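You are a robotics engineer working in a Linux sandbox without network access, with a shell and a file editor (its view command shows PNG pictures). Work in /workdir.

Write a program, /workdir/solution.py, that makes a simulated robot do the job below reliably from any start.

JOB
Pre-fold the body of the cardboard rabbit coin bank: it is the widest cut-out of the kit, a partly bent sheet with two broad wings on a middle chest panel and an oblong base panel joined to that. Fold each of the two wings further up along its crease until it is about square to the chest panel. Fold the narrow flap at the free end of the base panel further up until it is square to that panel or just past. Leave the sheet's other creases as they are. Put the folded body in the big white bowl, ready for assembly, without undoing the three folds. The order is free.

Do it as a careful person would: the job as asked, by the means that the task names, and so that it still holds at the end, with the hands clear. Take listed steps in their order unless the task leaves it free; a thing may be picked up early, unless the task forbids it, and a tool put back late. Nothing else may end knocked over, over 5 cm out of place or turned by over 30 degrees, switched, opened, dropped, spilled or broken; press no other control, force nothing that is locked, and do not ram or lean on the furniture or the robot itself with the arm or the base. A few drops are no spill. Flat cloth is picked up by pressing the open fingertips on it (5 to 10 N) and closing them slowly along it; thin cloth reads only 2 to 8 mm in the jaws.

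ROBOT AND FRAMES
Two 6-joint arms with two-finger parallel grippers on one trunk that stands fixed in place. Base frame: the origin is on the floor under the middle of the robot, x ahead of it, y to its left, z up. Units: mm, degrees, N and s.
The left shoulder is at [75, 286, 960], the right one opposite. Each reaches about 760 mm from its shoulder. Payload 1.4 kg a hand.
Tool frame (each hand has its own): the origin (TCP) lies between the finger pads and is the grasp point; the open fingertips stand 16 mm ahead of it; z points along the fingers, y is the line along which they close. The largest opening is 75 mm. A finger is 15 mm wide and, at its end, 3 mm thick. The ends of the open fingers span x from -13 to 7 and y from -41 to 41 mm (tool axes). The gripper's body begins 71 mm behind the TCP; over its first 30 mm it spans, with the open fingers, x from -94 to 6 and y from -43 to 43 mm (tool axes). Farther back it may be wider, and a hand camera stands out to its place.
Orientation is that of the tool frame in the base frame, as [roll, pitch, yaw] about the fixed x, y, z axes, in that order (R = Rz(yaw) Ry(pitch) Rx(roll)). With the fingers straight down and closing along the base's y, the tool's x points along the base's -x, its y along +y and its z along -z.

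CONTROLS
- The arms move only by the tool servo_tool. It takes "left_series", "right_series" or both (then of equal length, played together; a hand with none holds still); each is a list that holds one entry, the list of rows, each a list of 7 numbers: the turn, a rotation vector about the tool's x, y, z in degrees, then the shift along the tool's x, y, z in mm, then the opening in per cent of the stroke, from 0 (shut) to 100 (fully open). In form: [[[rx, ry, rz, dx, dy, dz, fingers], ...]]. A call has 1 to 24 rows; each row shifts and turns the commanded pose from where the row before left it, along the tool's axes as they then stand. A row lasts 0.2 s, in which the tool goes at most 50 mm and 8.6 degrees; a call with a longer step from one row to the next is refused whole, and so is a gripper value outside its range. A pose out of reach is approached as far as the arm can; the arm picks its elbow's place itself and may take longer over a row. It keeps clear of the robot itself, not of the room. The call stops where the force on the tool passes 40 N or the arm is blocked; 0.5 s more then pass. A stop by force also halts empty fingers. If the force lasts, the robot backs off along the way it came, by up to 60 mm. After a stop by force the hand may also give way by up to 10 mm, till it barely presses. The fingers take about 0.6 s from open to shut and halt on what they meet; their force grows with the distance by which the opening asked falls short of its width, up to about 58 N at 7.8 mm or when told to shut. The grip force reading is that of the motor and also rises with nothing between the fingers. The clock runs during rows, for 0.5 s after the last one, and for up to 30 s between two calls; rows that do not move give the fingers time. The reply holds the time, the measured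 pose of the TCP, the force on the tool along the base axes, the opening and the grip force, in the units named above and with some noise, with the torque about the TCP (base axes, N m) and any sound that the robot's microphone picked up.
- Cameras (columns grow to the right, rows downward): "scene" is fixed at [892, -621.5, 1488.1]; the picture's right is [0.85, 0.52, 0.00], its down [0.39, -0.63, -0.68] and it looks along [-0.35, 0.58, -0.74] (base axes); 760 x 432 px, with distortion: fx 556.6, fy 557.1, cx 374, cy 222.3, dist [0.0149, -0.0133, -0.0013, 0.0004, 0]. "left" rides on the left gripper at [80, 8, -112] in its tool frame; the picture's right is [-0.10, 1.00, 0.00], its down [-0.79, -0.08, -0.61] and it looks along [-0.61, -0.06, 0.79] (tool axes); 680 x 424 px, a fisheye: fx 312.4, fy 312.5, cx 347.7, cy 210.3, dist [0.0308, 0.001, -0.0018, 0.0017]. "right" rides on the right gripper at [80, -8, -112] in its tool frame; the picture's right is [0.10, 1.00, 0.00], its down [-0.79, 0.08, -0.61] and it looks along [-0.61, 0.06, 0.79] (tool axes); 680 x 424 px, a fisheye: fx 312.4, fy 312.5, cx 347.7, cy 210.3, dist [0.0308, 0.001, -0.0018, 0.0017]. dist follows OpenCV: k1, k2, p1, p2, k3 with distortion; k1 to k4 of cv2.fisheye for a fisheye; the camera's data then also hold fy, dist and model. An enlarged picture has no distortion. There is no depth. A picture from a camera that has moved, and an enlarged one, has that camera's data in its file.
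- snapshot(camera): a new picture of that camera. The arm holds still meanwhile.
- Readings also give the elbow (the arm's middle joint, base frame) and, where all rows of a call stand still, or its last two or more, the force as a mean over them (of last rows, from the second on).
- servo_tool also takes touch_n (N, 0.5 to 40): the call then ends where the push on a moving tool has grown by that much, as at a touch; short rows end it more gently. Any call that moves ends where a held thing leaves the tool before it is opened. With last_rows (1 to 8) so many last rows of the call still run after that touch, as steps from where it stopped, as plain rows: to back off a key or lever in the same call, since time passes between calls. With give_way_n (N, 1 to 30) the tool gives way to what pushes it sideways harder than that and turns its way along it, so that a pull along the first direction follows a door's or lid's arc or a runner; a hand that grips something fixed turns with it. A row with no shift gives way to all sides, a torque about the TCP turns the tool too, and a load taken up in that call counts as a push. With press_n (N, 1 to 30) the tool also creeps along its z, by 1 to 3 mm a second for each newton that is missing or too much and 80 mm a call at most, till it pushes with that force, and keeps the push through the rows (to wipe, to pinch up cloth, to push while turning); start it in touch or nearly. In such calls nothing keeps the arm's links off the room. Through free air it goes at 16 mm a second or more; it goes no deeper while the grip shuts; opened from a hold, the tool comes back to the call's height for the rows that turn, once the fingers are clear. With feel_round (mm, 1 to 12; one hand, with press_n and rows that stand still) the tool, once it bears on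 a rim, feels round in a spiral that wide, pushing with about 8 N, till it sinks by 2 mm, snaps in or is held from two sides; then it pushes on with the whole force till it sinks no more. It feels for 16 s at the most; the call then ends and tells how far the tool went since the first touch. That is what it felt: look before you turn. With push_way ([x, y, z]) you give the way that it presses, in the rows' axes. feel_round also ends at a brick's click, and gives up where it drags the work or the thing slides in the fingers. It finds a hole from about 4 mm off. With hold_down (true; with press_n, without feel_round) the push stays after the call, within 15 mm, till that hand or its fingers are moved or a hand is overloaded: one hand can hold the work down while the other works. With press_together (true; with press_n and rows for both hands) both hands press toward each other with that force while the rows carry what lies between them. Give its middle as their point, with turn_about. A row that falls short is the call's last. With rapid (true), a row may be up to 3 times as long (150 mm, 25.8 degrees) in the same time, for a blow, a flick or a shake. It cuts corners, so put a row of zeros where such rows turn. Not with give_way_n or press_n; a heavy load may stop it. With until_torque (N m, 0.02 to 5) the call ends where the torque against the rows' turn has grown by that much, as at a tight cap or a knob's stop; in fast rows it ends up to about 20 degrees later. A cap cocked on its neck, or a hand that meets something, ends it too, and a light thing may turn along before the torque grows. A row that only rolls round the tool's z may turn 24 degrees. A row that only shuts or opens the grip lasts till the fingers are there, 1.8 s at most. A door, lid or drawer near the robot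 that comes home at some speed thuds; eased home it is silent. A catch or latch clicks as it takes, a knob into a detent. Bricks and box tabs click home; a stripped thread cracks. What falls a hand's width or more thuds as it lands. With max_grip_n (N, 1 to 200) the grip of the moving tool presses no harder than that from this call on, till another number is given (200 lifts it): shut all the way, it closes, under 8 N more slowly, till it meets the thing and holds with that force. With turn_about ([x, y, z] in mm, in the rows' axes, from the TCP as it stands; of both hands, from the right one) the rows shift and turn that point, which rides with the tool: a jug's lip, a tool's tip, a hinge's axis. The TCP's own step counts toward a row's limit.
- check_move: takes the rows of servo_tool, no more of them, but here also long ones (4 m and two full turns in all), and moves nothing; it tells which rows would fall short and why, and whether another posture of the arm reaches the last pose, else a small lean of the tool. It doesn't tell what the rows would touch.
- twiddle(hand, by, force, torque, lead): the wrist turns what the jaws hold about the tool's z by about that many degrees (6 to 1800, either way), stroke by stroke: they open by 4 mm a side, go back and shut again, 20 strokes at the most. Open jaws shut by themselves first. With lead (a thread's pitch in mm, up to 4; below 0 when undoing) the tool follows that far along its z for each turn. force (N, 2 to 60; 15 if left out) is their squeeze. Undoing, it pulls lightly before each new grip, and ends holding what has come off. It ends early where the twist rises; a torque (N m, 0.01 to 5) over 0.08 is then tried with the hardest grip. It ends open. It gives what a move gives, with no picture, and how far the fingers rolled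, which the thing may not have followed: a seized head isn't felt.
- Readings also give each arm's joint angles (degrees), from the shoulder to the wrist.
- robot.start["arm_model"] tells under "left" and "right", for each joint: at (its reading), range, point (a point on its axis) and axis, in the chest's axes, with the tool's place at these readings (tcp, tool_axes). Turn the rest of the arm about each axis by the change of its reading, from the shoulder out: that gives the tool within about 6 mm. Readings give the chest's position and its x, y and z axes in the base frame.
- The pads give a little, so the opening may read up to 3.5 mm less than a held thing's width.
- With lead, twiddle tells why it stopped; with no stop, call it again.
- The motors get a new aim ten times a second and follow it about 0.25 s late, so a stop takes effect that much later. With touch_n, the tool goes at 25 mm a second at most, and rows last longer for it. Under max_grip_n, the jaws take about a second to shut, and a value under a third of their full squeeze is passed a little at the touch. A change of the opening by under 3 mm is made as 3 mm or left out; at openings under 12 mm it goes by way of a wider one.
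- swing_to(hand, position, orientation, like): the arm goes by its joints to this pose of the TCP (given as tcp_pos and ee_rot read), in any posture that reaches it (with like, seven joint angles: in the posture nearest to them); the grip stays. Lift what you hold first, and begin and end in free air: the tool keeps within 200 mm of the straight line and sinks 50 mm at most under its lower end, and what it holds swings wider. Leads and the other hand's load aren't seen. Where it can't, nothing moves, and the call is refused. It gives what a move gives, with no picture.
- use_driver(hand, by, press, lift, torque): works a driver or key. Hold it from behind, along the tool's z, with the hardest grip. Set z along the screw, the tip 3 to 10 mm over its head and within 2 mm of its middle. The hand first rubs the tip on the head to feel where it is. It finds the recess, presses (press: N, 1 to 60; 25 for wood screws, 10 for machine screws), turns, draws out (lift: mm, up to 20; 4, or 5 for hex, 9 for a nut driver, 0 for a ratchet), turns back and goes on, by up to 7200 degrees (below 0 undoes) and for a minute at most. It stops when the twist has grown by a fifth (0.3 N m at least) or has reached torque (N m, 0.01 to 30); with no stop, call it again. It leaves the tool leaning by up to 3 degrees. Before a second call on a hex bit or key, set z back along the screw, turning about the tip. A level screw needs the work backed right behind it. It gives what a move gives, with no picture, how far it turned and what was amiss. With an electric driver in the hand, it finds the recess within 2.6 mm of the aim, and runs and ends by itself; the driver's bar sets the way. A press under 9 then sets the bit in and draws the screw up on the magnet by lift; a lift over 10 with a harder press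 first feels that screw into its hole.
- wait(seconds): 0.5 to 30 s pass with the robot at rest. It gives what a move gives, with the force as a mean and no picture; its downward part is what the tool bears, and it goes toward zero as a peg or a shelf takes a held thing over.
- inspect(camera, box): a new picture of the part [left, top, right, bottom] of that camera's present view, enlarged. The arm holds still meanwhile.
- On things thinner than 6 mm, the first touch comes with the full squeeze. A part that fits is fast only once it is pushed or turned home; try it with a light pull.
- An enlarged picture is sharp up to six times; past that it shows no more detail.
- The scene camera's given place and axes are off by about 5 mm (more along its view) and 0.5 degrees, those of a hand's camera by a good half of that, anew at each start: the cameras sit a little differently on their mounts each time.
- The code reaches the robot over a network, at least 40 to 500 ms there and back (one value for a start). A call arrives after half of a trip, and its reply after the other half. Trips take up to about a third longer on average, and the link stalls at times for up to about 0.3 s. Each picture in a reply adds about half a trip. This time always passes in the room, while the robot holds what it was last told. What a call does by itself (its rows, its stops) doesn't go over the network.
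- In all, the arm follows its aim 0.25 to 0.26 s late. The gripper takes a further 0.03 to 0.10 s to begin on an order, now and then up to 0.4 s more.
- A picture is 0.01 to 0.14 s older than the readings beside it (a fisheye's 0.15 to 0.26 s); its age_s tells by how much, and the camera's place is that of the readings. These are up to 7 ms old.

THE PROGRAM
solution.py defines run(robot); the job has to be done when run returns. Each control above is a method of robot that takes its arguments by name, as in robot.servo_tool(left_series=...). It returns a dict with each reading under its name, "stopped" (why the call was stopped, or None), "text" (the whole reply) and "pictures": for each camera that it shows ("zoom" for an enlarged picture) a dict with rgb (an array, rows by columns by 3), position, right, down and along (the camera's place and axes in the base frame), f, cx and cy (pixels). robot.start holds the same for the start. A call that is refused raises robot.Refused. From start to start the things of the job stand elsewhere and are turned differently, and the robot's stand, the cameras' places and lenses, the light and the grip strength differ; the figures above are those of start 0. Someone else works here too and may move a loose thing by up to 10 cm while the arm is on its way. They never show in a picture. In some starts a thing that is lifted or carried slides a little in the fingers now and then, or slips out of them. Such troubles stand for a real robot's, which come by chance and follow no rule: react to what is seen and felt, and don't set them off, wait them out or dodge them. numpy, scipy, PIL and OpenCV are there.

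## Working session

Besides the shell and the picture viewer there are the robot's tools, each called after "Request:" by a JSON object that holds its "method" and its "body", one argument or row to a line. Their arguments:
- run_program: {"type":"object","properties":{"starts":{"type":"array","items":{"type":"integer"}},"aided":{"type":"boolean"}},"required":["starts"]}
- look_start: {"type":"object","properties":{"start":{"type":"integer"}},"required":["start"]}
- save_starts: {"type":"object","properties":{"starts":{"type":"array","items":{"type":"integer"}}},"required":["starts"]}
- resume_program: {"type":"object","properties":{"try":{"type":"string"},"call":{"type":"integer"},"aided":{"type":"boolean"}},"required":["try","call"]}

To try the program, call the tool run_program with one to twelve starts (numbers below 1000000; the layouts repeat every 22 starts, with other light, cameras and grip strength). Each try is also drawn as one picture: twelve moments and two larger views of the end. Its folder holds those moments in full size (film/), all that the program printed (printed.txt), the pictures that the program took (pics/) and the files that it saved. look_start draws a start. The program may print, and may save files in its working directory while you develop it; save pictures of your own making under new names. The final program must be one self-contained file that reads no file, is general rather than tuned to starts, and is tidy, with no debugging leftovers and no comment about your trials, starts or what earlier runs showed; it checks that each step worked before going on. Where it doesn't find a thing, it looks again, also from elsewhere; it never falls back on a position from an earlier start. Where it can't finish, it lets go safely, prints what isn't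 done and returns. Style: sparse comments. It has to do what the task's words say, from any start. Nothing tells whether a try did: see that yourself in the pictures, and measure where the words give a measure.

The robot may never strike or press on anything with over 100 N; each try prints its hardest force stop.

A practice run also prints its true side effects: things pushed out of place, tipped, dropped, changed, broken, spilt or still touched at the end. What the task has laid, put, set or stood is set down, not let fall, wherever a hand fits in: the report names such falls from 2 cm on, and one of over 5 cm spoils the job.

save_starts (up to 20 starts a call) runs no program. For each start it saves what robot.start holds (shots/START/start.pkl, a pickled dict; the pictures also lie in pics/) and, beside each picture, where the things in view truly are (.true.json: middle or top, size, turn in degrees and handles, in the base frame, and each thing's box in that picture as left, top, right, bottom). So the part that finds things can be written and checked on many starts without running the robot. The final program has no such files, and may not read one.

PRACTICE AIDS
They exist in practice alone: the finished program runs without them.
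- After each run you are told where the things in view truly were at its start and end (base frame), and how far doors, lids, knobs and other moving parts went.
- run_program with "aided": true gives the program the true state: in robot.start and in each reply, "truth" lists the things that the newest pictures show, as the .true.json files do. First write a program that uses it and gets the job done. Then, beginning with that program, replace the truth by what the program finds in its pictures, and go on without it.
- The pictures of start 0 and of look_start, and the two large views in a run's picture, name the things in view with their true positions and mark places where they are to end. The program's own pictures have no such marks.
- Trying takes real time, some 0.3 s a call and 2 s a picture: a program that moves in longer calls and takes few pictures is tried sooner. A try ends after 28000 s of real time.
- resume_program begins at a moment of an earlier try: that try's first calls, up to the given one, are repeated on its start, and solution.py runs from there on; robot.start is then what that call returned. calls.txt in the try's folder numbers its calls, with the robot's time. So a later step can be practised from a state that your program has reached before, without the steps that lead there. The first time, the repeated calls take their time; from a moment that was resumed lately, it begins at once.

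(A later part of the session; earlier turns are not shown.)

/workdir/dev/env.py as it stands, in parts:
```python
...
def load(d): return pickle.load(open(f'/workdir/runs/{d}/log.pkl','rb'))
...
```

```bash
cd /workdir/dev; cat p3_see.py
```

```text
def mirrored(half):
    return half + [(x, -y) for x, y in half[::-1] if y]


def flat(outline):
    return np.c_[np.array(outline, float), np.zeros(len(outline))]


OUTLINES = [flat(o) for o in (mirrored(HALF_CHEST), mirrored(HALF_BASE), mirrored(HALF_FLAP),
                              WING, [(x, -y) for x, y in WING])]
CREASE_AXIS = {BASE: Y, FLAP: Y, LEFT: X, RIGHT: -X}
SHEET_MIDDLE = np.array([5.0, 0, 12])
CARRIES = {BASE: (BASE, FLAP), FLAP: (FLAP,), LEFT: (LEFT,), RIGHT: (RIGHT,)}


def edge_samples(step):
    panel, point, tangent = [], [], []
    for i, outline in enumerate(OUTLINES):
        for a, b in zip(outline, np.roll(outline, -1, 0)):
            n = max(1, round(np.linalg.norm(b - a) / step))
            panel += [i] * n
            point += [a + (b - a) * (k + 0.5) / n for k in range(n)]
            tangent += [unit(b - a)] * n
    return np.array(panel), np.array(point), np.array(tangent)


EDGE_PANEL, EDGE_POINT, EDGE_TANGENT = edge_samples(2.0)


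class Sheet:
    """Pose of the chest panel, and each panel's crease angle with its uncertainty."""

    def __init__(self, pose, angles=(0, 8, 45, 45, 45), doubt=(1, 3, 10, 10, 10)):
        self.pose, self.angles, self.doubt = pose, np.array(angles, float), np.array(doubt, float)

    def at(self, pose):
        return Sheet(pose, self.angles, self.doubt)

    def bent(self, panel, angle, doubt=None):
        other = self.at(self.pose)
        other.angles[panel] = angle
        other.doubt[panel] = doubt or other.doubt[panel]
        return other

    def panels(self):
        turn = {i: frame(rot(axis, self.angles[i])) for i, axis in CREASE_AXIS.items()}
        return self.pose @ np.array([
            np.eye(4), turn[BASE], turn[BASE] @ shift(-BASE_LENGTH * X) @ turn[FLAP],
            frame(rot(Z, -WING_SLANT), WING_ROOT * Y) @ turn[LEFT],
            frame(rot(Z, WING_SLANT), -WING_ROOT * Y) @ turn[RIGHT]])

    def edges(self):
        T = self.panels()[EDGE_PANEL]
        return (apply(T, EDGE_POINT[:, None])[:, 0],
                np.einsum('nij,nj->ni', T[:, :3, :3], EDGE_TANGENT), T[:, :3, 2])

    def faces(self):
        lift = Z * THICKNESS / 2
        return [(apply(T, o + lift), apply(T, o - lift)) for T, o in zip(self.panels(), OUTLINES)]

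    def points(self):
        return self.edges()[0][::3]

    def middle(self):
        return self.pose[:3, :3] @ SHEET_MIDDLE + self.pose[:3, 3]

    def shade(self, view):
        return view.card

    def draw(self, to_pixels, shape):
        mask = np.zeros(shape, np.uint8)
        for top, bottom in self.faces():
            top, bottom = subpixels(to_pixels(top)), subpixels(to_pixels(bottom))
            sides = np.stack([top, np.roll(top, 1, 0), np.roll(bottom, 1, 0), bottom], 1)
            for polygon in (top, bottom, *sides):
                cv2.fillPoly(mask, [polygon], 1, shift=4)
        return mask

    def contour(self, view):
        """Edge points on the silhouette, their outward normals in the picture, and their panels."""
        points, tangents, normals = self.edges()
        mask = self.draw(view.project, view.shape)
        uv = view.project(points)
        way = view.project(points + tangents) - uv
        long_enough = np.linalg.norm(way, axis=1) > 0.25 * view.scale(self.middle())
        out = unit(way)[:, ::-1] * (1, -1)
        lift = normals * THICKNESS / 2
        found = []
        for n in (out, -out):
            outer = points + lift * np.sign(((view.project(points + lift) - uv) * n).sum(1))[:, None]
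            probes = view.project(outer)[:, None] + n[:, None] * np.array([1.8, 3])[:, None]
            keep = long_enough & (sample(mask, probes, cv2.INTER_NEAREST, 1).max(1) == 0)
            found.append((outer[keep], n[keep], EDGE_PANEL[keep]))
        return [np.concatenate(part) for part in zip(*found)]

    def bending(self, points, panel):
        """How the points move for one degree at each crease."""
        panels = self.panels()
        moves = np.zeros((len(points), 3, 5))
        for i, axis in CREASE_AXIS.items():
            on = np.isin(panel, CARRIES[i])
            moves[on, :, i] = np.cross(panels[i, :3, :3] @ axis, points[on] - panels[i, :3, 3])
        return np.radians(moves)


# ---------------------------------------------------------------- the bowl

BOWL_RADIUS, BOWL_HEIGHT = 74.5, 68.0
BOWL_OUTSIDE = np.array([(33, 1), (50, 16), (61, 30), (69, 45), (73.5, 58), (BOWL_RADIUS, 66.5)])
BOWL_INSIDE = np.array([(0, 8), (30, 8), (46, 18), (57, 31), (65, 46), (71, BOWL_HEIGHT)])


class Bowl:
    def __init__(self, pose):
        self.pose, self.angles, self.doubt = pose, np.zeros(0), np.zeros(0)

    def at(self, pose):
        return Bowl(pose)

    def points(self):
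        ring = rot(Z, np.arange(0, 360, 1.5)) @ X
        return apply(self.pose, np.vstack([ring * r + Z * z for r, z in BOWL_OUTSIDE]))

    def middle(self):
        return self.pose[:3, 2] * BOWL_HEIGHT + self.pose[:3, 3]

    def shade(self, view):
        return view.white

    def draw(self, to_pixels, shape):
        hull = cv2.convexHull(subpixels(to_pixels(self.points())))
        return cv2.fillPoly(np.zeros(shape, np.uint8), [hull], 1, shift=4)

    def contour(self, view):
        points = self.points()
        uv = view.project(points)
        hull = cv2.convexHull(uv.astype(np.float32), returnPoints=False)[:, 0]
        way = uv[np.roll(hull, -1)] - uv[np.roll(hull, 1)]
        return points[hull], unit(way)[:, ::-1] * (1, -1), np.zeros(len(hull))

    def bending(self, points, panel):
        return np.zeros((len(points), 3, 0))

    def polar(self, points):
        p = points - self.pose[:3, 3]
        return np.linalg.norm(p[..., :2], axis=-1), p[..., 2]

    def clearance(self, points):
        """Rough distance of points from the bowl's wall."""
        r, z = self.polar(points)
        wall = np.interp(z, BOWL_OUTSIDE[:, 1], BOWL_OUTSIDE[:, 0]) - 2
        return np.hypot(0.8 * (r - wall), np.maximum(z - BOWL_HEIGHT, 0)) - 2

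    def headroom(self, points):
        """How far points could sink before they meet the bowl."""
        r, z = self.polar(points)
        return (z - np.interp(r, *BOWL_INSIDE.T)).min(-1)


# ---------------------------------------------------------------- seeing

def sample(image, uv, method=cv2.INTER_LINEAR, outside=0):
    return cv2.remap(image, uv.astype(np.float32), None, method, borderValue=outside)


def subpixels(uv):
    return np.round(np.clip(uv, -3000, 3000) * 16).astype(np.int32)


def chroma(rgb):
    logs = np.log(rgb + 4)
    return logs[..., [0, 2]] - logs[..., 1:2]


def table_tint(picture):
    """Chroma of the green table top in this camera's colours."""
    rgb = cv2.blur(picture['rgb'].astype(np.float32), (7, 7))[::4, ::4].reshape(-1, 3)
    tints = chroma(rgb[rgb[:, 1] > 55])
    green = tints @ (-3, -1)
    tint = np.median(tints[green > np.percentile(green, 75)], 0)
    for _ in range(5):
        tint = np.median(tints[np.linalg.norm(tints - tint, axis=1) < 0.04], 0)
    return tint


def camera_pose(picture):
    axes = np.array([picture[key] for key in ('right', 'down', 'along')]).T
    return frame(Rotation.from_matrix(axes).as_matrix(), picture['position'])


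class Camera:
    def __init__(self, picture, pose):
        self.origin, self.axes = pose[:3, 3], pose[:3, :3]
        self.focal = np.array([picture['f'], picture.get('fy', picture['f'])], float)
        self.centre = np.array([picture['cx'], picture['cy']], float)
        self.lens, self.dist = picture.get('model'), picture.get('dist')
        self.shape = picture['rgb'].shape[:2]

    def project(self, points):
        p = (points - self.origin) @ self.axes
        if self.lens == 'fisheye':
            r = np.maximum(np.linalg.norm(p[..., :2], axis=-1, keepdims=True), 1e-9)
            t = np.arctan2(r, p[..., 2:])
            xy = p[..., :2] / r * t * np.polyval([*self.dist[::-1], 1], np.minimum(t, 1.5) ** 2)
        else:
            xy = p[..., :2] / np.maximum(p[..., 2:], 1e-3)
            if self.lens:
                r2 = np.minimum((xy ** 2).sum(-1, keepdims=True), 1)
                xy = xy * (1 + self.dist[0] * r2 + self.dist[1] * r2 ** 2)
        return self.centre + self.focal * xy

    def scale(self, point):
        return self.focal[0] / np.linalg.norm(point - self.origin)

    def box(self, thing, margin):
        uv, size = self.project(thing.points()), np.array(self.shape[::-1])
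        margin *= self.scale(thing.middle())
        low = np.clip(uv.min(0) - margin, 0, size - 60)
        return [int(v) for v in (*low, *np.clip(uv.max(0) + margin, low + 60, size))]


class View(Camera):
    """A picture, sorted by colour into card, white ware, table and what the robot hides."""

    def __init__(self, picture, pose, tint, blockers=()):
        super().__init__(picture, pose)
        self.rgb = picture['rgb'].astype(np.float32)
        fine, soft = cv2.GaussianBlur(self.rgb, (0, 0), 0.7), cv2.GaussianBlur(self.rgb, (0, 0), 2)
        red, blue = np.moveaxis(chroma(fine) - tint, 2, 0)
        glare = ramp(fine[..., 0], 225, 245) * ramp(fine[..., 1] - fine[..., 2], 28, 42)
        self.card = np.maximum(ramp(red - blue, 0.09, 0.25), glare).astype(np.float32)
        blocked = np.zeros(self.shape, np.uint8)
        for points in blockers:
            hull = cv2.convexHull(subpixels(self.project(points)))
            cv2.fillPoly(blocked, [hull], 1, shift=4)
            cv2.polylines(blocked, [hull], True, 1, int(self.focal[0] / 60), shift=4)
        off, light = chroma(soft) - tint, soft[..., 1]
        green = (np.abs(off).max(2) < 0.07) & (off[..., 0] < 0.035) & (blocked == 0) & (light > 25)
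        level = np.median(light[green]) if green.mean() > 0.02 else 110
        self.table = (green & (light < 1.5 * level)).astype(np.float32)
        neutral = ramp(off.sum(2), 0.04, 0.08)
        bright = ramp(fine[..., 2] * np.exp(-tint[1]) / level + 0.45 * neutral, 1.35, 1.6)
        self.white = (bright * (1 - self.card)).astype(np.float32)
        grey = (neutral > 0.9) & (light < level) & (self.card < 0.5)
        self.hidden = (grey | (light < 8) | (blocked > 0)).astype(np.float32)

    def find_edges(self, image, uv, normals, reach):
        """Offsets along the normals to where `image` drops from 1 to 0; NaN where it doesn't."""
        step = max(0.5, reach / 30)
        side = int(np.ceil(max(2.0, reach / 6) / step))
        count = int(reach / step) + side
        offsets = np.arange(-count, count + 1) * step
        lines = uv[:, None] + normals[:, None] * offsets[:, None]
        values, hidden = sample(image, lines), sample(self.hidden, lines, outside=1)
        total = np.cumsum(np.pad(values, ((0, 0), (1, 0))), 1)
        blind = np.cumsum(np.pad(hidden, ((0, 0), (1, 0))), 1)
        at = np.arange(side, 2 * count - side + 2)
        drop = (2 * total[:, at] - total[:, at - side] - total[:, at + side]) / side
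        drop[blind[:, at + side] - blind[:, at] > 0.6 * side] = 0
        best = np.argmax(drop - 0.3 * np.abs(at - count) * step / reach, 1)
        rows, at = np.arange(len(uv)), at[best]
        edge = (at - side - count - 0.5 + total[rows, at + side] - total[rows, at - side]) * step
        return np.where(drop[rows, best] > 0.45, edge, np.nan), hidden[:, count:count + 2 * side].mean(1) < 0.4


def fit(view, thing, slack, reaches):
    """Fit a thing's silhouette to the picture.

    `slack` is the doubt in its pose: mm along the table, mm in height, degrees of tilt and of turn.
    Returns the fitted thing, the share of its visible outline that matches, and that length in mm.
    """
    start, pivot = thing, thing.middle()
    stiffness = 1 / np.r_[np.array(slack)[[0, 0, 1, 2, 2, 3]], thing.doubt, 0.15] ** 2
    x = np.zeros(len(stiffness))
    for reach in reaches:
        for _ in range(3):
            points, normals, panel = thing.contour(view)
            if len(points) < 20:
                return start, 0, 0
            uv, scale = view.project(points), view.scale(thing.middle())
            gaps, seen = view.find_edges(thing.shade(view), uv, normals, max(3, reach * scale))
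            found = np.isfinite(gaps)
            gaps = np.nan_to_num(gaps) / scale - x[-1]
            pull = np.stack([((view.project(points + e) - uv) * normals).sum(1) for e in np.eye(3)], 1) / scale
            J = np.c_[pull, np.radians(np.cross(points - pivot - x[:3], pull)),
                      np.einsum('ni,nij->nj', pull, thing.bending(points, panel)), np.ones(len(pull))]
            noise = max(0.3, 0.5 / scale, reach / 5)
            dx = np.zeros(len(x))
            for width in (3, 1.5, 1, 1):
                weight = found / (1 + ((gaps - J @ dx) / (width * noise)) ** 2) ** 2 / (2 * noise) ** 2
                H = J.T @ (weight[:, None] * J) + np.diag(stiffness)
                dx = np.linalg.solve(H, J.T @ (weight * gaps) - stiffness * x)
            x += dx
            thing = start.at(shift(x[:3]) @ about(pivot, x[3:6], 1) @ start.pose)
            thing.angles += x[6:-1]
    thing.doubt = np.sqrt(np.diag(inv(H)))[6:-1]
    matched = found & (np.abs(gaps - J @ dx) < 2.5 * noise)
    return thing, matched.sum() / max(1, (seen | matched).sum()), 2.0 * matched.sum()


MAP_STEP, MAP_CORNER, MAP_SHAPE = 2.5, np.array([60.0, -750.0]), (600, 400)


def table_map(view, image, height, outside=0):
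    """The picture as seen from above on a level plane; columns run along x, rows along y."""
    rows, columns = np.indices(MAP_SHAPE)
    xy = np.stack([columns, rows], -1) * MAP_STEP + MAP_CORNER
    uv = view.project(np.dstack([xy, np.full(MAP_SHAPE, height)]))
    return sample(image, uv, outside=outside)


def disc(radius):
    n = 2 * int(radius / MAP_STEP) + 1
    return cv2.getStructuringElement(cv2.MORPH_ELLIPSE, (n, n)).astype(np.float32)


def search(view, shapes, radius):
    """Where the silhouette of one of these shapes stands out in the picture, best first."""
    height = shapes[0].middle()[2]
    hidden = table_map(view, view.hidden, height, 1)
    shade = table_map(view, shapes[0].shade(view), height) * (1 - hidden)
    bare = table_map(view, view.table, height)

    def mean(image, size):
        return cv2.filter2D(image, -1, disc(size) / disc(size).sum())

    promise = mean(shade, 0.8 * radius) * mean(bare + 0.3 * hidden, 2 * radius)
    half, play, found = int(2.4 * radius / MAP_STEP), int(0.6 * radius / MAP_STEP), []
    shade, hidden = np.pad(shade, half + play), np.pad(hidden, half + play, constant_values=1)
    for _ in range(6):
        _, top, _, (column, row) = cv2.minMaxLoc(promise)
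        if top < 0.06:
            break
        cv2.circle(promise, (column, row), int(radius / MAP_STEP), 0, -1)
        spot = np.r_[np.array([column, row]) * MAP_STEP + MAP_CORNER, height]
        window = np.s_[row:row + 2 * (half + play) + 1, column:column + 2 * (half + play) + 1]

        def to_map(points, spot=spot):
            rays = points - view.origin
            hits = view.origin + rays * (height - view.origin[2]) / np.minimum(rays[:, 2:], -1)
            return (hits - spot)[:, :2] / MAP_STEP + half

        for shape in shapes:
            shape = shape.at(shift((spot - shape.middle()) * (1, 1, 0)) @ shape.pose)
            inner = shape.draw(to_map, (2 * half + 1,) * 2).astype(np.float32)
            outer = cv2.dilate(inner, disc(15).astype(np.uint8))
            both, around, unseen = (cv2.matchTemplate(image[window], mask, cv2.TM_CCORR) for image, mask
                                    in ((shade, inner), (shade, outer - inner), (hidden, inner)))
            overlap = both / (inner.sum() - 0.7 * unseen + 1.5 * around + 1)
            _, score, _, offset = cv2.minMaxLoc(overlap)
            found.append((score, shape.at(shift(np.r_[np.subtract(offset, play) * MAP_STEP, 0]) @ shape.pose)))
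    return [shape for score, shape in sorted(found, key=lambda f: -f[0]) if score > 0.4]
```

```bash
cd /workdir/dev; cat p4_arm.py dbg.py env.py mont.py; ls /workdir /workdir/runs; nproc; free -g
```

```text
# ---------------------------------------------------------------- moving

class Trouble(Exception):
    pass


class Arm:
    def __init__(self, robot, hand):
        self.robot, self.hand, self.kin = robot, hand, Kinematics(robot.start, hand)
        self.read(robot.start)
        self.aim, self.opening = self.pose, self.width

    def read(self, reply):
        R = Rotation.from_euler('xyz', reply[self.hand + '_ee_rot'], degrees=True).as_matrix()
        self.pose = frame(R, reply[self.hand + '_tcp_pos'])
        self.joints = np.array(reply[self.hand + '_joint angles'])[self.kin.used]
        self.width = reply[self.hand + '_grip_width']

    def follow(self, poses, speed=40, turn_speed=8, pause=0):
        rows, fingers = [], float(np.clip(self.opening / 0.75, 0, 100))
        for pose in poses:
            turn = rotvec(self.aim[:3, :3].T @ pose[:3, :3])
            way = pose[:3, 3] - self.aim[:3, 3]
            n = int(max(1, np.ceil(np.linalg.norm(way) / speed), np.ceil(np.linalg.norm(turn) / turn_speed)))
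            for k in range(n):
                step = way / n @ self.aim[:3, :3] @ rot(turn, k / n)
                rows.append([*(turn / n).tolist(), *step.tolist(), fingers])
            self.aim = pose
        rows += [[0, 0, 0, 0, 0, 0, fingers]] * pause
        for i in range(0, len(rows), 24):
            reply = self.robot.servo_tool(**{self.hand + '_series': [rows[i:i + 24]]})
            self.read(reply)
            if reply['stopped'] or 'out of reach' in reply['text']:
                self.aim = self.pose
                raise Trouble(f"the {self.hand} arm fell short: {reply['stopped'] or 'out of reach'}")

    def settle(self, pose, tolerance=1.0, speed=15):
        """Go to a pose and make up for the joints' friction."""
        lag = np.zeros(3)
        for _ in range(4):
            self.follow([shift(lag) @ pose], speed)
            miss = pose[:3, 3] - self.pose[:3, 3]
            if np.linalg.norm(miss) < tolerance:
                break
            lag = np.clip(lag + 0.8 * miss, -9, 9)

    def grip(self, opening):
        self.opening = opening
        self.follow([], pause=4)

    def joint_path(self, start, goal):
        (q0, q1), _ = self.kin.inverse(np.array([start, goal]))
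        n = int(np.abs(q1 - q0).max() / 6) + 2
        return [*self.kin.forward(np.linspace(q0, q1, n))[1:-1], goal]

    def travel(self, goal):
        self.follow(self.joint_path(self.aim, goal))


import pickle
np.set_printoptions(precision=1, suppress=True, linewidth=200)
class Spy:
    def __init__(s, robot): s.r=robot; s.start=robot.start; s.Refused=robot.Refused; s.log=[('start',{},robot.start)]; s.last=robot.start
    def __getattr__(s, name):
        def call(**k):
            r=getattr(s.r,name)(**k); s.log.append((name,k,r)); s.last=r; return r
        return call
    def save(s): pickle.dump(s.log,open('log.pkl','wb'))
def truth(r): return {t['name']:t for t in r.get('truth',[])}
SHORT={'base end flap':'F','left side panel':'L','right side panel':'R','chest panel':'C'}
def true_angles(r):
    t=truth(r); main=' '.join('%s%.1f'%(v,t[k]['now']) for k,v in SHORT.items() if k in t)
    base={'left floor flap':3,'right floor flap':2,'right rear flap':2,'right base tab':5}
    rest=' '.join('[%s %.1f]'%(k,v['now']) for k,v in t.items() if 'now' in v and k not in SHORT and k.split()[1] in('floor','rear','top','base','neck','slit') and abs(v['now']-base.get(k,0))>2)
    return main+' '+rest
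def true_sheet(r):
    t=truth(r)
    if 'chest panel' not in t: return None
    c=t['chest panel'];y=-unit(np.array(c['axis']));x=np.array(c['handles'][0])-c['pivot'];x=unit(x-y*(x@y))
    return Sheet(frame(np.column_stack([x,y,np.cross(x,y)]),c['pivot']),[0]+[t[k]['now'] if k in t else np.nan for k in('chest panel','base end flap','left side panel','right side panel')])
def overlay(view,thing,z=1):
    im=np.ascontiguousarray(view.rgb[...,::-1].astype(np.uint8))
    im[view.hidden>.5]=im[view.hidden>.5]*.6+(90,0,0)
    im=cv2.resize(im,None,fx=z,fy=z)
    P,n,_=thing.contour(view);uv=view.project(P)
    if len(P):
        g,s=view.find_edges(thing.shade(view),uv,n,5)
        for p,a in zip(uv,g): cv2.circle(im,tuple((np.clip((p+.5)*z-.5,-999,9999)*16).astype(int)),20,(0,255,0) if abs(a)<1.5 else (0,0,255),-1,cv2.LINE_AA,4)
    return im
import pickle,glob,sys,time,json
for f in sorted(glob.glob('/workdir/dev/p[0-9]_*.py'))+['/workdir/dev/dbg.py']: exec(compile(open(f).read(),f,'exec'))
def load(d): return pickle.load(open(f'/workdir/runs/{d}/log.pkl','rb'))
def zooms(d):
    L=load(d);tint={c:table_tint(p) for c,p in L[0][2]['pictures'].items()}
    for i,(n,k,r) in enumerate(L):
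        if n=='inspect': yield i,k['camera'],View(r['pictures']['zoom'],tint[k['camera']]),r
def tile(ims,cols=4,w=390,out='/workdir/pics/a.png'):
    res=[]
    for im in ims:
        s=w/max(im.shape[:2]);im=cv2.resize(im,None,fx=s,fy=s,interpolation=cv2.INTER_AREA);c=np.zeros((w,w,3),np.uint8);c[:min(w,im.shape[0]),:min(w,im.shape[1])]=im[:w,:w];res.append(c)
    while len(res)%cols: res.append(res[0]*0)
    cv2.imwrite(out,np.vstack([np.hstack(res[i:i+cols]) for i in range(0,len(res),cols)]))
import sys,glob
from PIL import Image,ImageDraw
def mont(fs,out,cols=3,w=500):
    ims=[Image.open(f).convert('RGB') for f in fs]
    ims=[i.resize((w,int(i.height*w/i.width))) for i in ims]
    rows=[ims[i:i+cols] for i in range(0,len(ims),cols)]
    H=sum(max(i.height for i in r) for r in rows);im=Image.new('RGB',(w*cols,H));y=0;d=ImageDraw.Draw(im);n=0
    for r in rows:
        for j,i in enumerate(r): im.paste(i,(j*w,y));d.text((j*w+3,y+3),fs[n].split('/')[-1],fill='red');n+=1
        y+=max(i.height for i in r)
    im.save(out)
if __name__=='__main__':
    fs=[f for p in sys.argv[3:] for f in sorted(glob.glob(p))]
    mont(fs,'/workdir/pics/a.png',int(sys.argv[1]),int(sys.argv[2]))
/workdir:
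dev
pics
runs
shots
solution.py
start0
tab.py

/workdir/runs:
003_start2
003_start5
004_start2
005_start4
006_start21
006_start9
2
               total        used        free      shared  buff/cache   available
Mem:               3           0           3           0           0           3
Swap:              0           0           0
```

```bash
cd /workdir; tail -n 90 solution.py; cat dev/e3.py | head -40; cat dev/t.py; python3 - <<'E'
import pickle
s=pickle.load(open('shots/0/start.pkl','rb'))
print(s['arm_model']['right'])
print([k for k in s])
E
```

```text
            n = int(max(1, np.ceil(np.linalg.norm(way) / speed), np.ceil(np.linalg.norm(turn) / turn_speed)))
            for k in range(n):
                step = way / n @ self.aim[:3, :3] @ rot(turn, k / n)
                rows.append([*(turn / n).tolist(), *step.tolist(), fingers])
            self.aim = pose
        rows += [[0, 0, 0, 0, 0, 0, fingers]] * pause
        for i in range(0, len(rows), 24):
            reply = self.robot.servo_tool(**{self.hand + '_series': [rows[i:i + 24]]})
            self.read(reply)
            if reply['stopped'] or 'out of reach' in reply['text']:
                self.aim = self.pose
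                raise Trouble(f"the {self.hand} arm fell short: {reply['stopped'] or 'out of reach'}")

    def settle(self, pose, tolerance=1.0, speed=15):
        """Go to a pose and make up for the joints' friction."""
        lag = np.zeros(3)
        for _ in range(4):
            self.follow([shift(lag) @ pose], speed)
            miss = pose[:3, 3] - self.pose[:3, 3]
            if np.linalg.norm(miss) < tolerance:
                break
            lag = np.clip(lag + 0.8 * miss, -9, 9)

    def grip(self, opening):
        self.opening = opening
        self.follow([], pause=4)

    def joint_path(self, start, goal):
        (q0, q1), _ = self.kin.inverse(np.array([start, goal]))
        n = int(np.abs(q1 - q0).max() / 6) + 2
        return [*self.kin.forward(np.linspace(q0, q1, n))[1:-1], goal]

    def travel(self, goal):
        self.follow(self.joint_path(self.aim, goal))


import pickle
np.set_printoptions(precision=1, suppress=True, linewidth=200)
class Spy:
    def __init__(s, robot): s.r=robot; s.start=robot.start; s.Refused=robot.Refused; s.log=[('start',{},robot.start)]; s.last=robot.start
    def __getattr__(s, name):
        def call(**k):
            r=getattr(s.r,name)(**k); s.log.append((name,k,r)); s.last=r; return r
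        return call
    def save(s): pickle.dump(s.log,open('log.pkl','wb'))
def truth(r): return {t['name']:t for t in r.get('truth',[])}
SHORT={'base end flap':'F','left side panel':'L','right side panel':'R','chest panel':'C'}
def true_angles(r):
    t=truth(r); main=' '.join('%s%.1f'%(v,t[k]['now']) for k,v in SHORT.items() if k in t)
    base={'left floor flap':3,'right floor flap':2,'right rear flap':2,'right base tab':5}
    rest=' '.join('[%s %.1f]'%(k,v['now']) for k,v in t.items() if 'now' in v and k not in SHORT and k.split()[1] in('floor','rear','top','base','neck','slit') and abs(v['now']-base.get(k,0))>2)
    return main+' '+rest
def true_sheet(r):
    t=truth(r)
    if 'chest panel' not in t: return None
    c=t['chest panel'];y=-unit(np.array(c['axis']));x=np.array(c['handles'][0])-c['pivot'];x=unit(x-y*(x@y))
    return Sheet(frame(np.column_stack([x,y,np.cross(x,y)]),c['pivot']),[0]+[t[k]['now'] if k in t else np.nan for k in('chest panel','base end flap','left side panel','right side panel')])
def overlay(view,thing,image=None):
    im=np.ascontiguousarray(view.rgb[...,::-1].astype(np.uint8))
    im[view.hidden>.5]=im[view.hidden>.5]*.6+(90,0,0)
    P,n,_=thing.contour(view);uv=view.project(P)
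    if len(P):
        g,s=view.find_edges(view.card if image is None else image,uv,n,5)
        for p,a in zip(uv,g): cv2.circle(im,tuple((p*16).astype(int)),20,(0,255,0) if abs(a)<1.5 else (0,0,255),-1,cv2.LINE_AA,4)
    return im
def zoom(robot, cam, view, pts, margin=12):
    uv=view.project(pts);H,W=view.shape
    lo=np.clip(uv.min(0)-margin,0,(W-30,H-30));hi=np.clip(uv.max(0)+margin,lo+30,(W,H))
    return robot.inspect(camera=cam,box=[int(v) for v in (*lo,*hi)])
def run(robot):
    robot=Spy(robot);S=true_sheet(robot.start);pts=S.edges()[0]
    tint={c:table_tint(p) for c,p in robot.start['pictures'].items()}
    zoom(robot,'scene',View(robot.start['pictures']['scene'],tint['scene']),pts,8)
    rng=np.random.default_rng(int(S.pose[0,3]+robot.start['left_tcp_pos'][0]*10))
    D=np.diag([-1.,1,-1])
    for hand,sg in(('left',1),('right',-1)):
        a=Arm(robot,hand);q=a.kin.at.copy();q[0]=-30;a.travel(a.kin.forward(q))
    for hand,sg in(('left',1),('right',-1)):
        a=Arm(robot,hand);a.read(robot.last);a.aim=a.pose;home=a.pose;n=0
        cam=inv(a.pose)@frame(p=robot.start['pictures'][hand]['position'])
        while n<6:
            R=rot(Z,rng.uniform(-180,180))@rot(Y,rng.uniform(-45,15))@rot(X,rng.uniform(-45,45))@D
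            T=frame(R,S.middle()-R@np.array([rng.uniform(10,40),0,rng.uniform(70,110)]))
            path=np.array(a.joint_path(a.aim,T))
            if a.kin.inverse(T)[1]<10 or path[:,2,3].min()<835 or (T[:3,3]+R@[80,0,-112])[2]<850: continue
            a.travel(T);n+=1
            r=robot.snapshot(camera=hand)
            zoom(robot,hand,View(r['pictures'][hand],tint[hand]),pts,28)
        a.travel(home)
    robot.save()
def zoom(robot, cam, view, pts, margin=12):
    uv=view.project(pts);H,W=view.shape
    lo=np.clip(uv.min(0)-margin,0,(W-30,H-30));hi=np.clip(uv.max(0)+margin,lo+30,(W,H))
    return robot.inspect(camera=cam,box=[int(v) for v in (*lo,*hi)])
def run(robot):
    robot=Spy(robot);S=true_sheet(robot.start);pts=S.edges()[0]
    tint={c:table_tint(p) for c,p in robot.start['pictures'].items()}
    zoom(robot,'scene',View(robot.start['pictures']['scene'],tint['scene']),pts,8)
    rng=np.random.default_rng(int(S.pose[0,3]+robot.start['left_tcp_pos'][0]*10))
    D=np.diag([-1.,1,-1])
    for hand,sg in(('left',1),('right',-1)):
        a=Arm(robot,hand);q=a.kin.at.copy();q[0]=-30;a.travel(a.kin.forward(q))
    for hand,sg in(('left',1),('right',-1)):
        a=Arm(robot,hand);a.read(robot.last);a.aim=a.pose;home=a.pose;n=0
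        cam=inv(a.pose)@frame(p=robot.start['pictures'][hand]['position'])
        while n<6:
            R=rot(Z,rng.uniform(-180,180))@rot(Y,rng.uniform(-45,15))@rot(X,rng.uniform(-45,45))@D
            T=frame(R,S.middle()-R@np.array([rng.uniform(10,40),0,rng.uniform(70,110)]))
            path=np.array(a.joint_path(a.aim,T))
            if a.kin.inverse(T)[1]<10 or path[:,2,3].min()<835 or (T[:3,3]+R@[80,0,-112])[2]<850: continue
            a.travel(T);n+=1
            r=robot.snapshot(camera=hand)
            zoom(robot,hand,View(r['pictures'][hand],tint[hand]),pts,28)
        a.travel(home)
    robot.save()
exec(open('env.py').read())
ims=[]
for i in range(22):
    s=pickle.load(open(f'../shots/{i}/start.pkl','rb'));p=s['pictures']['scene'];v=View(p,camera_pose(p),table_tint(p))
    t={x['name']:x for x in json.load(open(f'../shots/{i}/pics/000_scene.true.json'))['things']}
    t0=time.time()
    c=search(v,[Sheet(frame(rot(Z,a),Z*(TABLE+.85))) for a in range(0,360,15)],60)
    f=[fit(v,x,(15,5,1,10),(10,5,3)) for x in c[:3]];b=max(f,key=lambda x:x[1])
    c2=search(v,[Bowl(shift(Z*TABLE))],75);f2=[fit(v,x,(15,5,1,1),(10,5,3)) for x in c2[:3]];b2=max(f2,key=lambda x:x[1])
    print(i,len(c),[round(x[1],2).item() for x in f],b[0].pose[:3,3]-t['chest panel']['pivot'],rotvec(b[0].pose[:3,:3]),b[0].angles[1:],'|',[round(x[1],2).item() for x in f2],b2[0].pose[:3,3]-t['sponge bowl']['centre']+[0,0,34],'%.1f'%(time.time()-t0))
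    if i in(0,2,4,8,14,15):
        u=v.project(b2[0].middle()).astype(int);ims.append(overlay(v,b2[0],3)[(u[1]-60)*3:(u[1]+80)*3,(u[0]-70)*3:(u[0]+70)*3])
        ims.append(cv2.cvtColor((table_map(v,v.table,760)*255).astype(np.uint8),cv2.COLOR_GRAY2BGR))
tile(ims)
{'at': [25.56, 6.58, 0.0, 88.67, 84.54, 89.56, 25.49], 'range': [[-148.0, 173.0], [-88.0, 118.0], [0.0, 0.0], [2.0, 175.0], [-88.0, 88.0], [2.0, 178.0], [-118.0, 118.0]], 'point': [[60.0, -300.0, -40.9], [78.0, -291.3, 0.0], [78.0, -291.3, 0.0], [105.3, -278.3, 262.3], [330.4, -170.6, 299.6], [366.3, -153.5, 225.7], [330.6, -170.2, 190.3]], 'axis': [[0.0, 0.0, 1.0], [-0.4315, 0.9021, 0.0], [0.0, 0.0, 0.0], [-0.4315, 0.9021, 0.0], [-0.4315, 0.9021, 0.0], [-0.9021, -0.4315, -0.0036], [-0.0001, 0.0085, -1.0]], 'slides': [False, False, False, False, False, False, False], 'tcp': [286.6, -169.2, 59.3], 'tool_axes': [[-1.0, -0.0013, 0.0001], [-0.0013, 1.0, 0.0085], [-0.0001, 0.0085, -1.0]]}
['stopped', 'text', 't', 'left_tcp_pos', 'left_ee_rot', 'left_contact_force', 'left_ft_torque', 'left_grip_width', 'left_grasp_force', 'left_joint angles', 'left_elbow', 'right_tcp_pos', 'right_ee_rot', 'right_contact_force', 'right_ft_torque', 'right_grip_width', 'right_grasp_force', 'right_joint angles', 'right_elbow', 'chest position', 'chest axes', 'pictures', 'arm_model']
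```

View /workdir/start0/pics/000_scene.png

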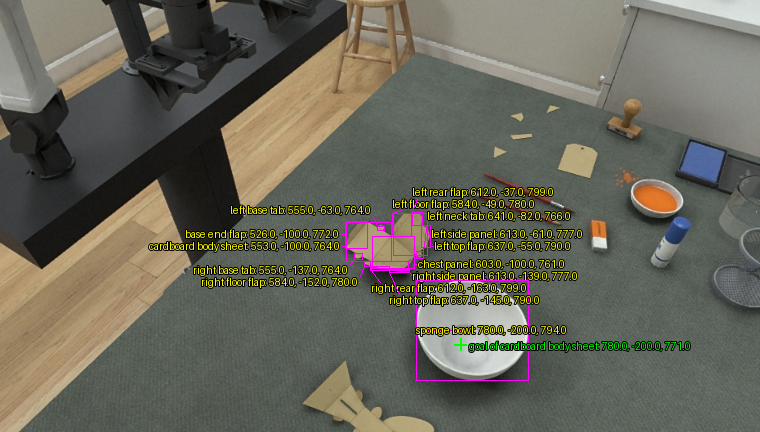

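```bash
cd /workdir/dev; cat lib0.py e1.py e2.py feas.py; ls ../runs/006_start9 ../runs/006_start9/pics | head -60
```

```text
import numpy as np, pickle, cv2
from scipy.spatial.transform import Rotation as Rot
np.set_printoptions(precision=1,suppress=True,linewidth=200)
def rv(v): return Rot.from_rotvec(np.radians(v)).as_matrix()
def vr(R): return np.degrees(Rot.from_matrix(R).as_rotvec())
D=np.diag([-1.,1,-1])
LOG=[]
class Arm:
    def __init__(s,robot,hand):
        s.r=robot;s.h=hand;s.read(robot.start);s.cp,s.cR=s.p.copy(),s.R.copy();s.g=s.w/.75
    def read(s,r):
        s.last=r;s.p=np.array(r[s.h+'_tcp_pos']);s.R=Rot.from_euler('xyz',r[s.h+'_ee_rot'],degrees=True).as_matrix();s.w=r[s.h+'_grip_width']
    def rows(s,path,g,v=40,w=8):
        out=[];p,R=s.cp,s.cR
        for P,Q in path:
            P=np.array(P,float);a=vr(R.T@Q);n=int(max(1,np.ceil(np.linalg.norm(P-p)/v),np.ceil(np.linalg.norm(a)/w)));d=(P-p)/n
            for i in range(n):
                out.append([*map(float,a/n),*map(float,R.T@d),float(g)]);R=R@rv(a/n)
            p=P
        return out,p,R
    def go(s,path,g=None,v=40,w=8,hold=0,tag='',**k):
        if g is not None: s.g=min(100,g)
        rows,p,R=s.rows(path,min(100,s.g),v,w); rows+=[[0,0,0,0,0,0,float(min(100,s.g))]]*hold
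        for i in range(0,len(rows),24):
            r=s.r.servo_tool(**{s.h+'_series':[rows[i:i+24]]},**k); s.read(r)
            if r['stopped']: print('STOP',r['stopped'])
        s.cp,s.cR=p,R
        print(tag,'t',r['t'],'p',s.p,'err',s.p-p,vr(s.R@R.T),'F',r[s.h+'_contact_force'],'w',s.w,r[s.h+'_grasp_force'],'q',r[s.h+'_joint angles'])
        LOG.append((tag,r))
        return r
def proj(p,X):
    c=np.array(X)-p['position']; c=np.array([c@p['right'],c@p['down'],c@p['along']])
    if p.get('model')=='fisheye':
        r=np.hypot(*c[:2]);t=np.arctan2(r,c[2]);k=p['dist'];t=t*(1+k[0]*t**2+k[1]*t**4+k[2]*t**6+k[3]*t**8)
        return p['cx']+p['f']*t*c[0]/r,p['cy']+p['f']*t*c[1]/r
    return p['cx']+p['f']*c[0]/c[2],p['cy']+p['f']*c[1]/c[2]
def zoom(robot,cam,p,X,hw,tag=''):
    u,v=proj(p,X);H,W=p['rgb'].shape[:2];hh=hw*H/W
    u=np.clip(u,hw,W-hw);v=np.clip(v,hh,H-hh)
    r=robot.inspect(camera=cam,box=[int(u-hw),int(v-hh),int(u+hw),int(v+hh)]);LOG.append((tag,r));return r
def snap(robot,cam,tag=''):
    r=robot.snapshot(camera=cam);LOG.append((tag,r));return r
def truth(r): return {t['name']:t for t in r['truth']}
def angles(r): return {k.replace('left','L').replace('right','R'):t['now'] for k,t in truth(r).items() if 'now' in t and 'back' not in k and 'rump' not in k}
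def save(): pickle.dump(LOG,open('log.pkl','wb'))
def run(robot):
    a=Arm(robot,'right');sc=robot.start['pictures']['scene'];LOG.append(('start',robot.start))
    c=np.array(truth(robot.start)['chest panel']['pivot'])
    a.go([(c+[0,-150,150],D)],tag='a')
    a.go([],hold=3,tag='hold')
    for i in range(3): a.go([(a.cp+[0,0,-2],D)],tag='dn')
    for i in range(3): a.go([(a.cp+[0,0,2],D)],tag='up')
    for i in range(3): a.go([(a.cp+[2,0,0],D)],tag='x')
    for i in range(3): a.go([(a.cp+[0,2,0],D)],tag='y')
    snap(robot,'right','open')
    zoom(robot,'scene',sc,a.p+[0,0,50],130,'g0')
    a.go([],g=0,hold=4)
    snap(robot,'right','shut')
    R=rv([-50,0,0])@D
    a.go([(c+[0,-150,120],R)],g=20,tag='b')
    zoom(robot,'scene',sc,a.p-50*R[:,2],130,'g1')
    R=rv([0,0,75])@rv([0,-50,0])@D
    a.go([(c+[0,-50,120],R)],g=20,tag='c')
    zoom(robot,'scene',sc,a.p-50*R[:,2],130,'g2')
    R=rv([0,0,-20])@rv([0,-60,0])@D
    a.go([(c+[50,-100,120],R)],g=20,tag='d')
    zoom(robot,'scene',sc,a.p-50*R[:,2],130,'g3')
    a.go([(c+[20,0,70],D)],g=100,tag='e')
    r=snap(robot,'right','over')
    zoom(robot,'right',r['pictures']['right'],c,130,'overz')
    a.go([(c+[50,0,70],D)],g=100,tag='e')
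    r=snap(robot,'right','over')
    zoom(robot,'right',r['pictures']['right'],c,130,'overz')
    save()
Z=np.array([0,0,1.])
def tool(o,th,lean,flip):
    u=o*np.cos(np.radians(th))+Z*np.sin(np.radians(th)); a=np.cross(o,Z)*flip
    R=np.column_stack([a,np.cross(-u,a),-u])
    return u,R@rv([0,lean,0])
def run(robot):
    a=Arm(robot,'right');sc=robot.start['pictures']['scene'];LOG.append(('start',robot.start))
    c=np.array(truth(robot.start)['chest panel']['pivot'])
    h=c+[14,-28.4,0];o=np.array([.31,-.95,0]);o/=np.linalg.norm(o)
    def pose(th,back=0,lift=0):
        u,R=tool(o,th,-15,1);return h+u*20-R[:,2]*(16+back)+Z*lift,R
    p,R=pose(45,70)
    a.go([(p+[0,0,80],R),(p,R)],g=35,tag='pre')
    r=snap(robot,'right');zoom(robot,'right',r['pictures']['right'],c,150)
    a.go([pose(45)],v=15,tag='in')
    r=snap(robot,'right');zoom(robot,'right',r['pictures']['right'],c,150)
    a.go([],g=0,hold=5,tag='shut')
    r=zoom(robot,'scene',sc,c+[0,0,20],80);print(angles(r))
    for top in (90,105,115):
        a.go([pose(t) for t in np.arange(top-15 if top>90 else 50,top+1,5)],tag='rot%d'%top)
        print(angles(a.last))
        r=zoom(robot,'scene',sc,c+[0,0,20],80);print(angles(r), truth(r)['chest panel']['pivot'])
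        a.go([pose(t) for t in np.arange(top-5,top-21,-5)],tag='back')
        print(angles(a.last))
        a.go([],g=25,hold=4,tag='open')
        r=zoom(robot,'scene',sc,c+[0,0,20],80);print(angles(r))
        if top<115: a.go([],g=0,hold=5,tag='shut')
    a.go([pose(95,70)],v=15,tag='out')
    for i in range(2):
        r=robot.wait(seconds=20);print(angles(r))
    r=zoom(robot,'scene',sc,c+[0,0,20],80);print(angles(r))
    save()
from kin import *
np.set_printoptions(precision=0,suppress=True,linewidth=200)
s=pickle.load(open('../shots/0/start.pkl','rb'));k=Kin(s,'right')
Z=np.array([0,0,1.])
def tool(o,th,lean,flip):
    u=o*np.cos(np.radians(th))+Z*np.sin(np.radians(th)); a=np.cross(o,Z)*flip
    R=np.column_stack([a,np.cross(-u,a),-u])
    return u,R@rv([0,lean,0])
def test(S,yaw,name,lean,flip):
    Y=rv([0,0,yaw])
    if name=='F': h=np.array([-50,0,3.]);o=np.array([-1.,0,0]);ths=[90,105,122];up=2
    else:
        sg=1 if name=='L' else -1
        h=np.array([14,sg*28.4,1]);o=np.array([.31,sg*.95,0]);ths=[45,70,95,115];up=20
    h=S+Y@h;o=Y@o;o/=np.linalg.norm(o)
    q=k.at.copy();m=99
    q=np.array([0,45,90,30,90,0.])
    for i,th in enumerate([ths[0]]+ths):
        u,R=tool(o,th,lean,flip)
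        if i==0:
            q[5]=np.degrees(np.arctan2(-R[1,0],-R[0,0]))*-1
        p=h+u*up-R[:,2]*(16+(50 if i==0 else 0))
        q=k.ik(p,R,q)
        if q is None: return -99
        q=(q+180)%360-180
        mm=k.margin(q);mm[2]=(mm[2]-25)/2;m=min(m,mm.min())
    return m
for r in (330,370,410,450,490,540):
    print('r',r)
    for yaw in range(-180,180,30):
        S=np.array([60+r,-300,760.]);out=[]
        for name in 'FLR':
            leans=[0] if name=='F' else [0,15,-15,30,-30]
            b=max((test(S,yaw,name,l,f)-abs(l)*.1,l,f) for l in leans for f in(1,-1))
            out.append('%s %4.0f l%3d f%2d'%(name,*b))
            if name=='F':
                b=max((test(S,yaw,name,l,f),l,f) for l in (15,-15) for f in(1,-1));out.append('(%4.0f)'%b[0])
        print('  yaw %4d'%yaw,*out,sep='   ')
../runs/006_start9:
calls.txt
film
film.png
log.pkl
pics
printed.txt
solution.py

../runs/006_start9/pics:
000_left.json
000_left.png
000_right.json
000_right.png
000_scene.json
000_scene.png
001_zoom.json
001_zoom.png
007_left.json
007_left.png
008_zoom.json
008_zoom.png
010_left.json
010_left.png
011_zoom.json
011_zoom.png
014_left.json
014_left.png
015_zoom.json
015_zoom.png
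018_left.json
018_left.png
019_zoom.json
019_zoom.png
021_left.json
021_left.png
022_zoom.json
022_zoom.png
025_left.json
025_left.png
026_zoom.json
026_zoom.png
030_right.json
030_right.png
032_zoom.json
032_zoom.png
034_right.json
034_right.png
035_zoom.json
035_zoom.png
038_right.json
038_right.png
039_zoom.json
039_zoom.png
041_right.json
041_right.png
042_zoom.json
042_zoom.png
045_right.json
045_right.png
```

```bash
cd /workdir; python3 - <<'E'
import json
d=json.load(open('shots/0/pics/000_scene.true.json'))
for k,v in d.items():
    if k!='things': print(k,v)
for t in d['things']: print(t)
E
python3 - <<'E'
import pickle,json
for i in range(22):
    s=pickle.load(open(f'/workdir/shots/{i}/start.pkl','rb'))
    t={x['name']:x for x in json.load(open(f'/workdir/shots/{i}/pics/000_scene.true.json'))['things']}
    print(i,t['chest panel']['pivot'],s['left_tcp_pos'],s['right_tcp_pos'],s['pictures']['scene']['position'])
E
```

```text
time_s 0.0
{'name': 'base end flap', 'centre': [526.0, -100.0, 772.0], 'handles': [[524.0, -100.0, 774.0]], 'moves': 'turns', 'axis': [0.0, 1.0, 0.0], 'pivot': [529.0, -100.0, 768.0], 'now': 45.0, 'shut_open': [0.0, 98.0], 'box': [345, 221, 367, 248]}
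{'name': 'left side panel', 'centre': [613.0, -61.0, 777.0], 'handles': [[597.0, -37.0, 795.0]], 'moves': 'turns', 'axis': [0.95, -0.31, 0.0], 'pivot': [606.0, -76.0, 761.0], 'now': 44.9, 'shut_open': [0.0, 82.0], 'box': [393, 213, 427, 255]}
{'name': 'right side panel', 'centre': [613.0, -139.0, 777.0], 'handles': [[597.0, -164.0, 795.0]], 'moves': 'turns', 'axis': [-0.95, -0.31, 0.0], 'pivot': [606.0, -124.0, 761.0], 'now': 45.0, 'shut_open': [0.0, 82.0], 'box': [370, 261, 408, 270]}
{'name': 'cardboard body sheet', 'centre': [553.0, -100.0, 764.0], 'size': [68.0, 50.0, 2.0], 'yaw': -90.0, 'tilt': 8, 'foot_top_z': [760.0, 768.0], 'box': [346, 222, 391, 261]}
{'name': 'sponge bowl', 'centre': [780.0, -200.0, 794.0], 'size': [150.0, 148.0, 68.0], 'yaw': -90.0, 'tilt': 0, 'foot_top_z': [760.0, 828.0], 'box': [416, 280, 528, 380]}
{'name': 'right base tab', 'centre': [555.0, -137.0, 764.0], 'handles': [[555.0, -139.0, 764.0]], 'moves': 'turns', 'axis': [-0.99, -0.02, 0.14], 'pivot': [555.0, -133.0, 764.0], 'now': 5.0, 'shut_open': [0.0, 109.0], 'box': [354, 253, 362, 259]}
{'name': 'right floor flap', 'centre': [584.0, -152.0, 780.0], 'handles': [[584.0, -154.0, 782.0]], 'moves': 'turns', 'axis': [-0.33, 0.63, -0.7], 'pivot': [589.0, -149.0, 779.0], 'now': 2.0, 'shut_open': [0.0, 109.0], 'box': [364, 261, 372, 266]}
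{'name': 'left base tab', 'centre': [555.0, -63.0, 764.0], 'handles': [[555.0, -61.0, 764.0]], 'moves': 'turns', 'axis': [0.99, -0.03, -0.14], 'pivot': [555.0, -67.0, 764.0], 'now': -0.0, 'shut_open': [0.0, 109.0], 'box': [377, 226, 384, 230]}
{'name': 'right rear flap', 'centre': [612.0, -163.0, 799.0], 'handles': [[613.0, -164.0, 801.0]], 'moves': 'turns', 'axis': [-0.9, -0.42, 0.13], 'pivot': [610.0, -160.0, 796.0], 'now': 2.0, 'shut_open': [0.0, 94.0], 'box': [371, 266, 389, 270]}
{'name': 'left floor flap', 'centre': [584.0, -49.0, 780.0], 'handles': [[582.0, -51.0, 778.0]], 'moves': 'turns', 'axis': [0.33, 0.63, 0.7], 'pivot': [589.0, -51.0, 779.0], 'now': 3.0, 'shut_open': [0.0, 109.0], 'box': [392, 213, 411, 236]}
{'name': 'chest panel', 'centre': [603.0, -100.0, 761.0], 'handles': [[630.0, -100.0, 761.0]], 'moves': 'turns', 'axis': [0.0, -1.0, 0.0], 'pivot': [578.0, -100.0, 761.0], 'now': 7.9, 'shut_open': [0.0, 99.0], 'box': [372, 236, 414, 268]}
{'name': 'left rear flap', 'centre': [612.0, -37.0, 799.0], 'handles': [[612.0, -35.0, 801.0]], 'moves': 'turns', 'axis': [0.9, -0.42, -0.13], 'pivot': [610.0, -40.0, 796.0], 'now': -0.0, 'shut_open': [0.0, 94.0], 'box': [412, 212, 422, 225]}
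{'name': 'right top flap', 'centre': [637.0, -145.0, 790.0], 'handles': [[639.0, -145.0, 790.0]], 'moves': 'turns', 'axis': [-0.62, -0.65, 0.43], 'pivot': [635.0, -142.0, 786.0], 'now': -0.0, 'shut_open': [0.0, 85.0], 'box': [389, 269, 409, 272]}
{'name': 'left top flap', 'centre': [637.0, -55.0, 790.0], 'handles': [[637.0, -54.0, 791.0]], 'moves': 'turns', 'axis': [0.62, -0.65, -0.43], 'pivot': [635.0, -58.0, 786.0], 'now': -0.0, 'shut_open': [0.0, 85.0], 'box': [421, 225, 430, 247]}
{'name': 'left neck tab', 'centre': [641.0, -82.0, 766.0], 'handles': [[642.0, -82.0, 765.0]], 'moves': 'turns', 'axis': [-0.57, -0.5, -0.65], 'pivot': [637.0, -79.0, 767.0], 'now': -0.0, 'shut_open': [0.0, 75.0], 'box': [416, 251, 423, 258]}
0 [578.0, -100.0, 761.0] [267.6, 66.0, 1013.1] [286.5, -169.3, 1019.4] [ 892.  -621.5 1488.1]
1 [428.0, -100.0, 761.0] [306.1, 298.3, 1019.1] [320.6, -229.5, 1019.3] [ 927.8  423.1 1538.4]
2 [378.0, 0.0, 761.0] [250.3, 107.0, 1019.5] [249.0, -111.1, 1018.7] [ 530.4 -556.5 1537.4]
3 [528.0, -50.0, 761.0] [254.1, 98.8, 1019.7] [304.0, -138.8, 1019.3] [ 769.   377.8 1583.4]
4 [378.0, 0.0, 761.0] [301.4, 144.1, 1019.5] [302.5, -148.8, 1022.7] [ 870.8 -299.8 1516.5]
5 [378.0, -50.0, 761.0] [267.5, 58.9, 1019.9] [318.6, -232.5, 1019.6] [ 841.4 -104.3 1596.4]
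6 [428.0, -100.0, 761.0] [305.9, 298.1, 1019.0] [305.0, -248.8, 1019.4] [ 877.2 -400.7 1578.7]
7 [428.0, -100.0, 761.0] [264.9, 68.0, 1019.8] [307.6, -246.6, 1019.4] [ 924.  -219.  1576.6]
8 [478.0, 0.0, 761.0] [258.1, 86.2, 1019.8] [303.3, -136.2, 1019.2] [ 284.5  617.3 1360.9]
9 [378.0, 0.0, 761.0] [296.2, 151.9, 1020.0] [297.8, -148.0, 1018.5] [ 814.4 -482.1 1434.3]
10 [428.0, -50.0, 761.0] [261.2, 85.4, 1019.6] [320.2, -229.1, 1019.4] [ 814.3 -337.1 1602.5]
11 [528.0, -100.0, 761.0] [269.9, 44.5, 1018.6] [277.5, -183.5, 1018.6] [ 922.9 -608.1 1446.5]
12 [478.0, -50.0, 761.0] [257.6, 86.9, 1019.7] [296.2, -151.7, 1019.3] [ 963.  -160.8 1581.4]
13 [378.0, -50.0, 761.0] [267.2, 48.8, 1020.2] [289.7, -170.1, 1022.0] [ 861.6 -116.4 1578.5]
14 [478.0, -50.0, 761.0] [261.0, 83.3, 1019.2] [286.0, -173.1, 1019.4] [ 882.9  470.7 1375.7]
15 [528.0, -50.0, 761.0] [263.0, 75.4, 1019.7] [285.7, -171.2, 1019.6] [ 317.7  499.4 1482. ]
16 [478.0, 0.0, 761.0] [260.3, 79.6, 1020.0] [297.0, -151.1, 1019.1] [ 290.   613.2 1362.3]
17 [528.0, -100.0, 761.0] [305.3, 301.8, 1018.7] [279.0, -184.4, 1019.2] [ 857.2 -532.7 1554.6]
18 [428.0, 0.0, 761.0] [261.1, 75.9, 1020.3] [295.6, -153.3, 1019.2] [ 697.3  379.5 1565.6]
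19 [428.0, -50.0, 761.0] [263.7, 73.3, 1019.5] [281.8, -180.4, 1019.0] [ 641.5  349.  1595.2]
20 [428.0, -100.0, 761.0] [269.8, 44.8, 1018.6] [302.8, -252.8, 1019.2] [ 619.3  844.6 1558.9]
21 [378.0, 0.0, 761.0] [254.9, 95.4, 1019.5] [297.7, -148.0, 1018.9] [ 808.2  119.7 1600.6]
```

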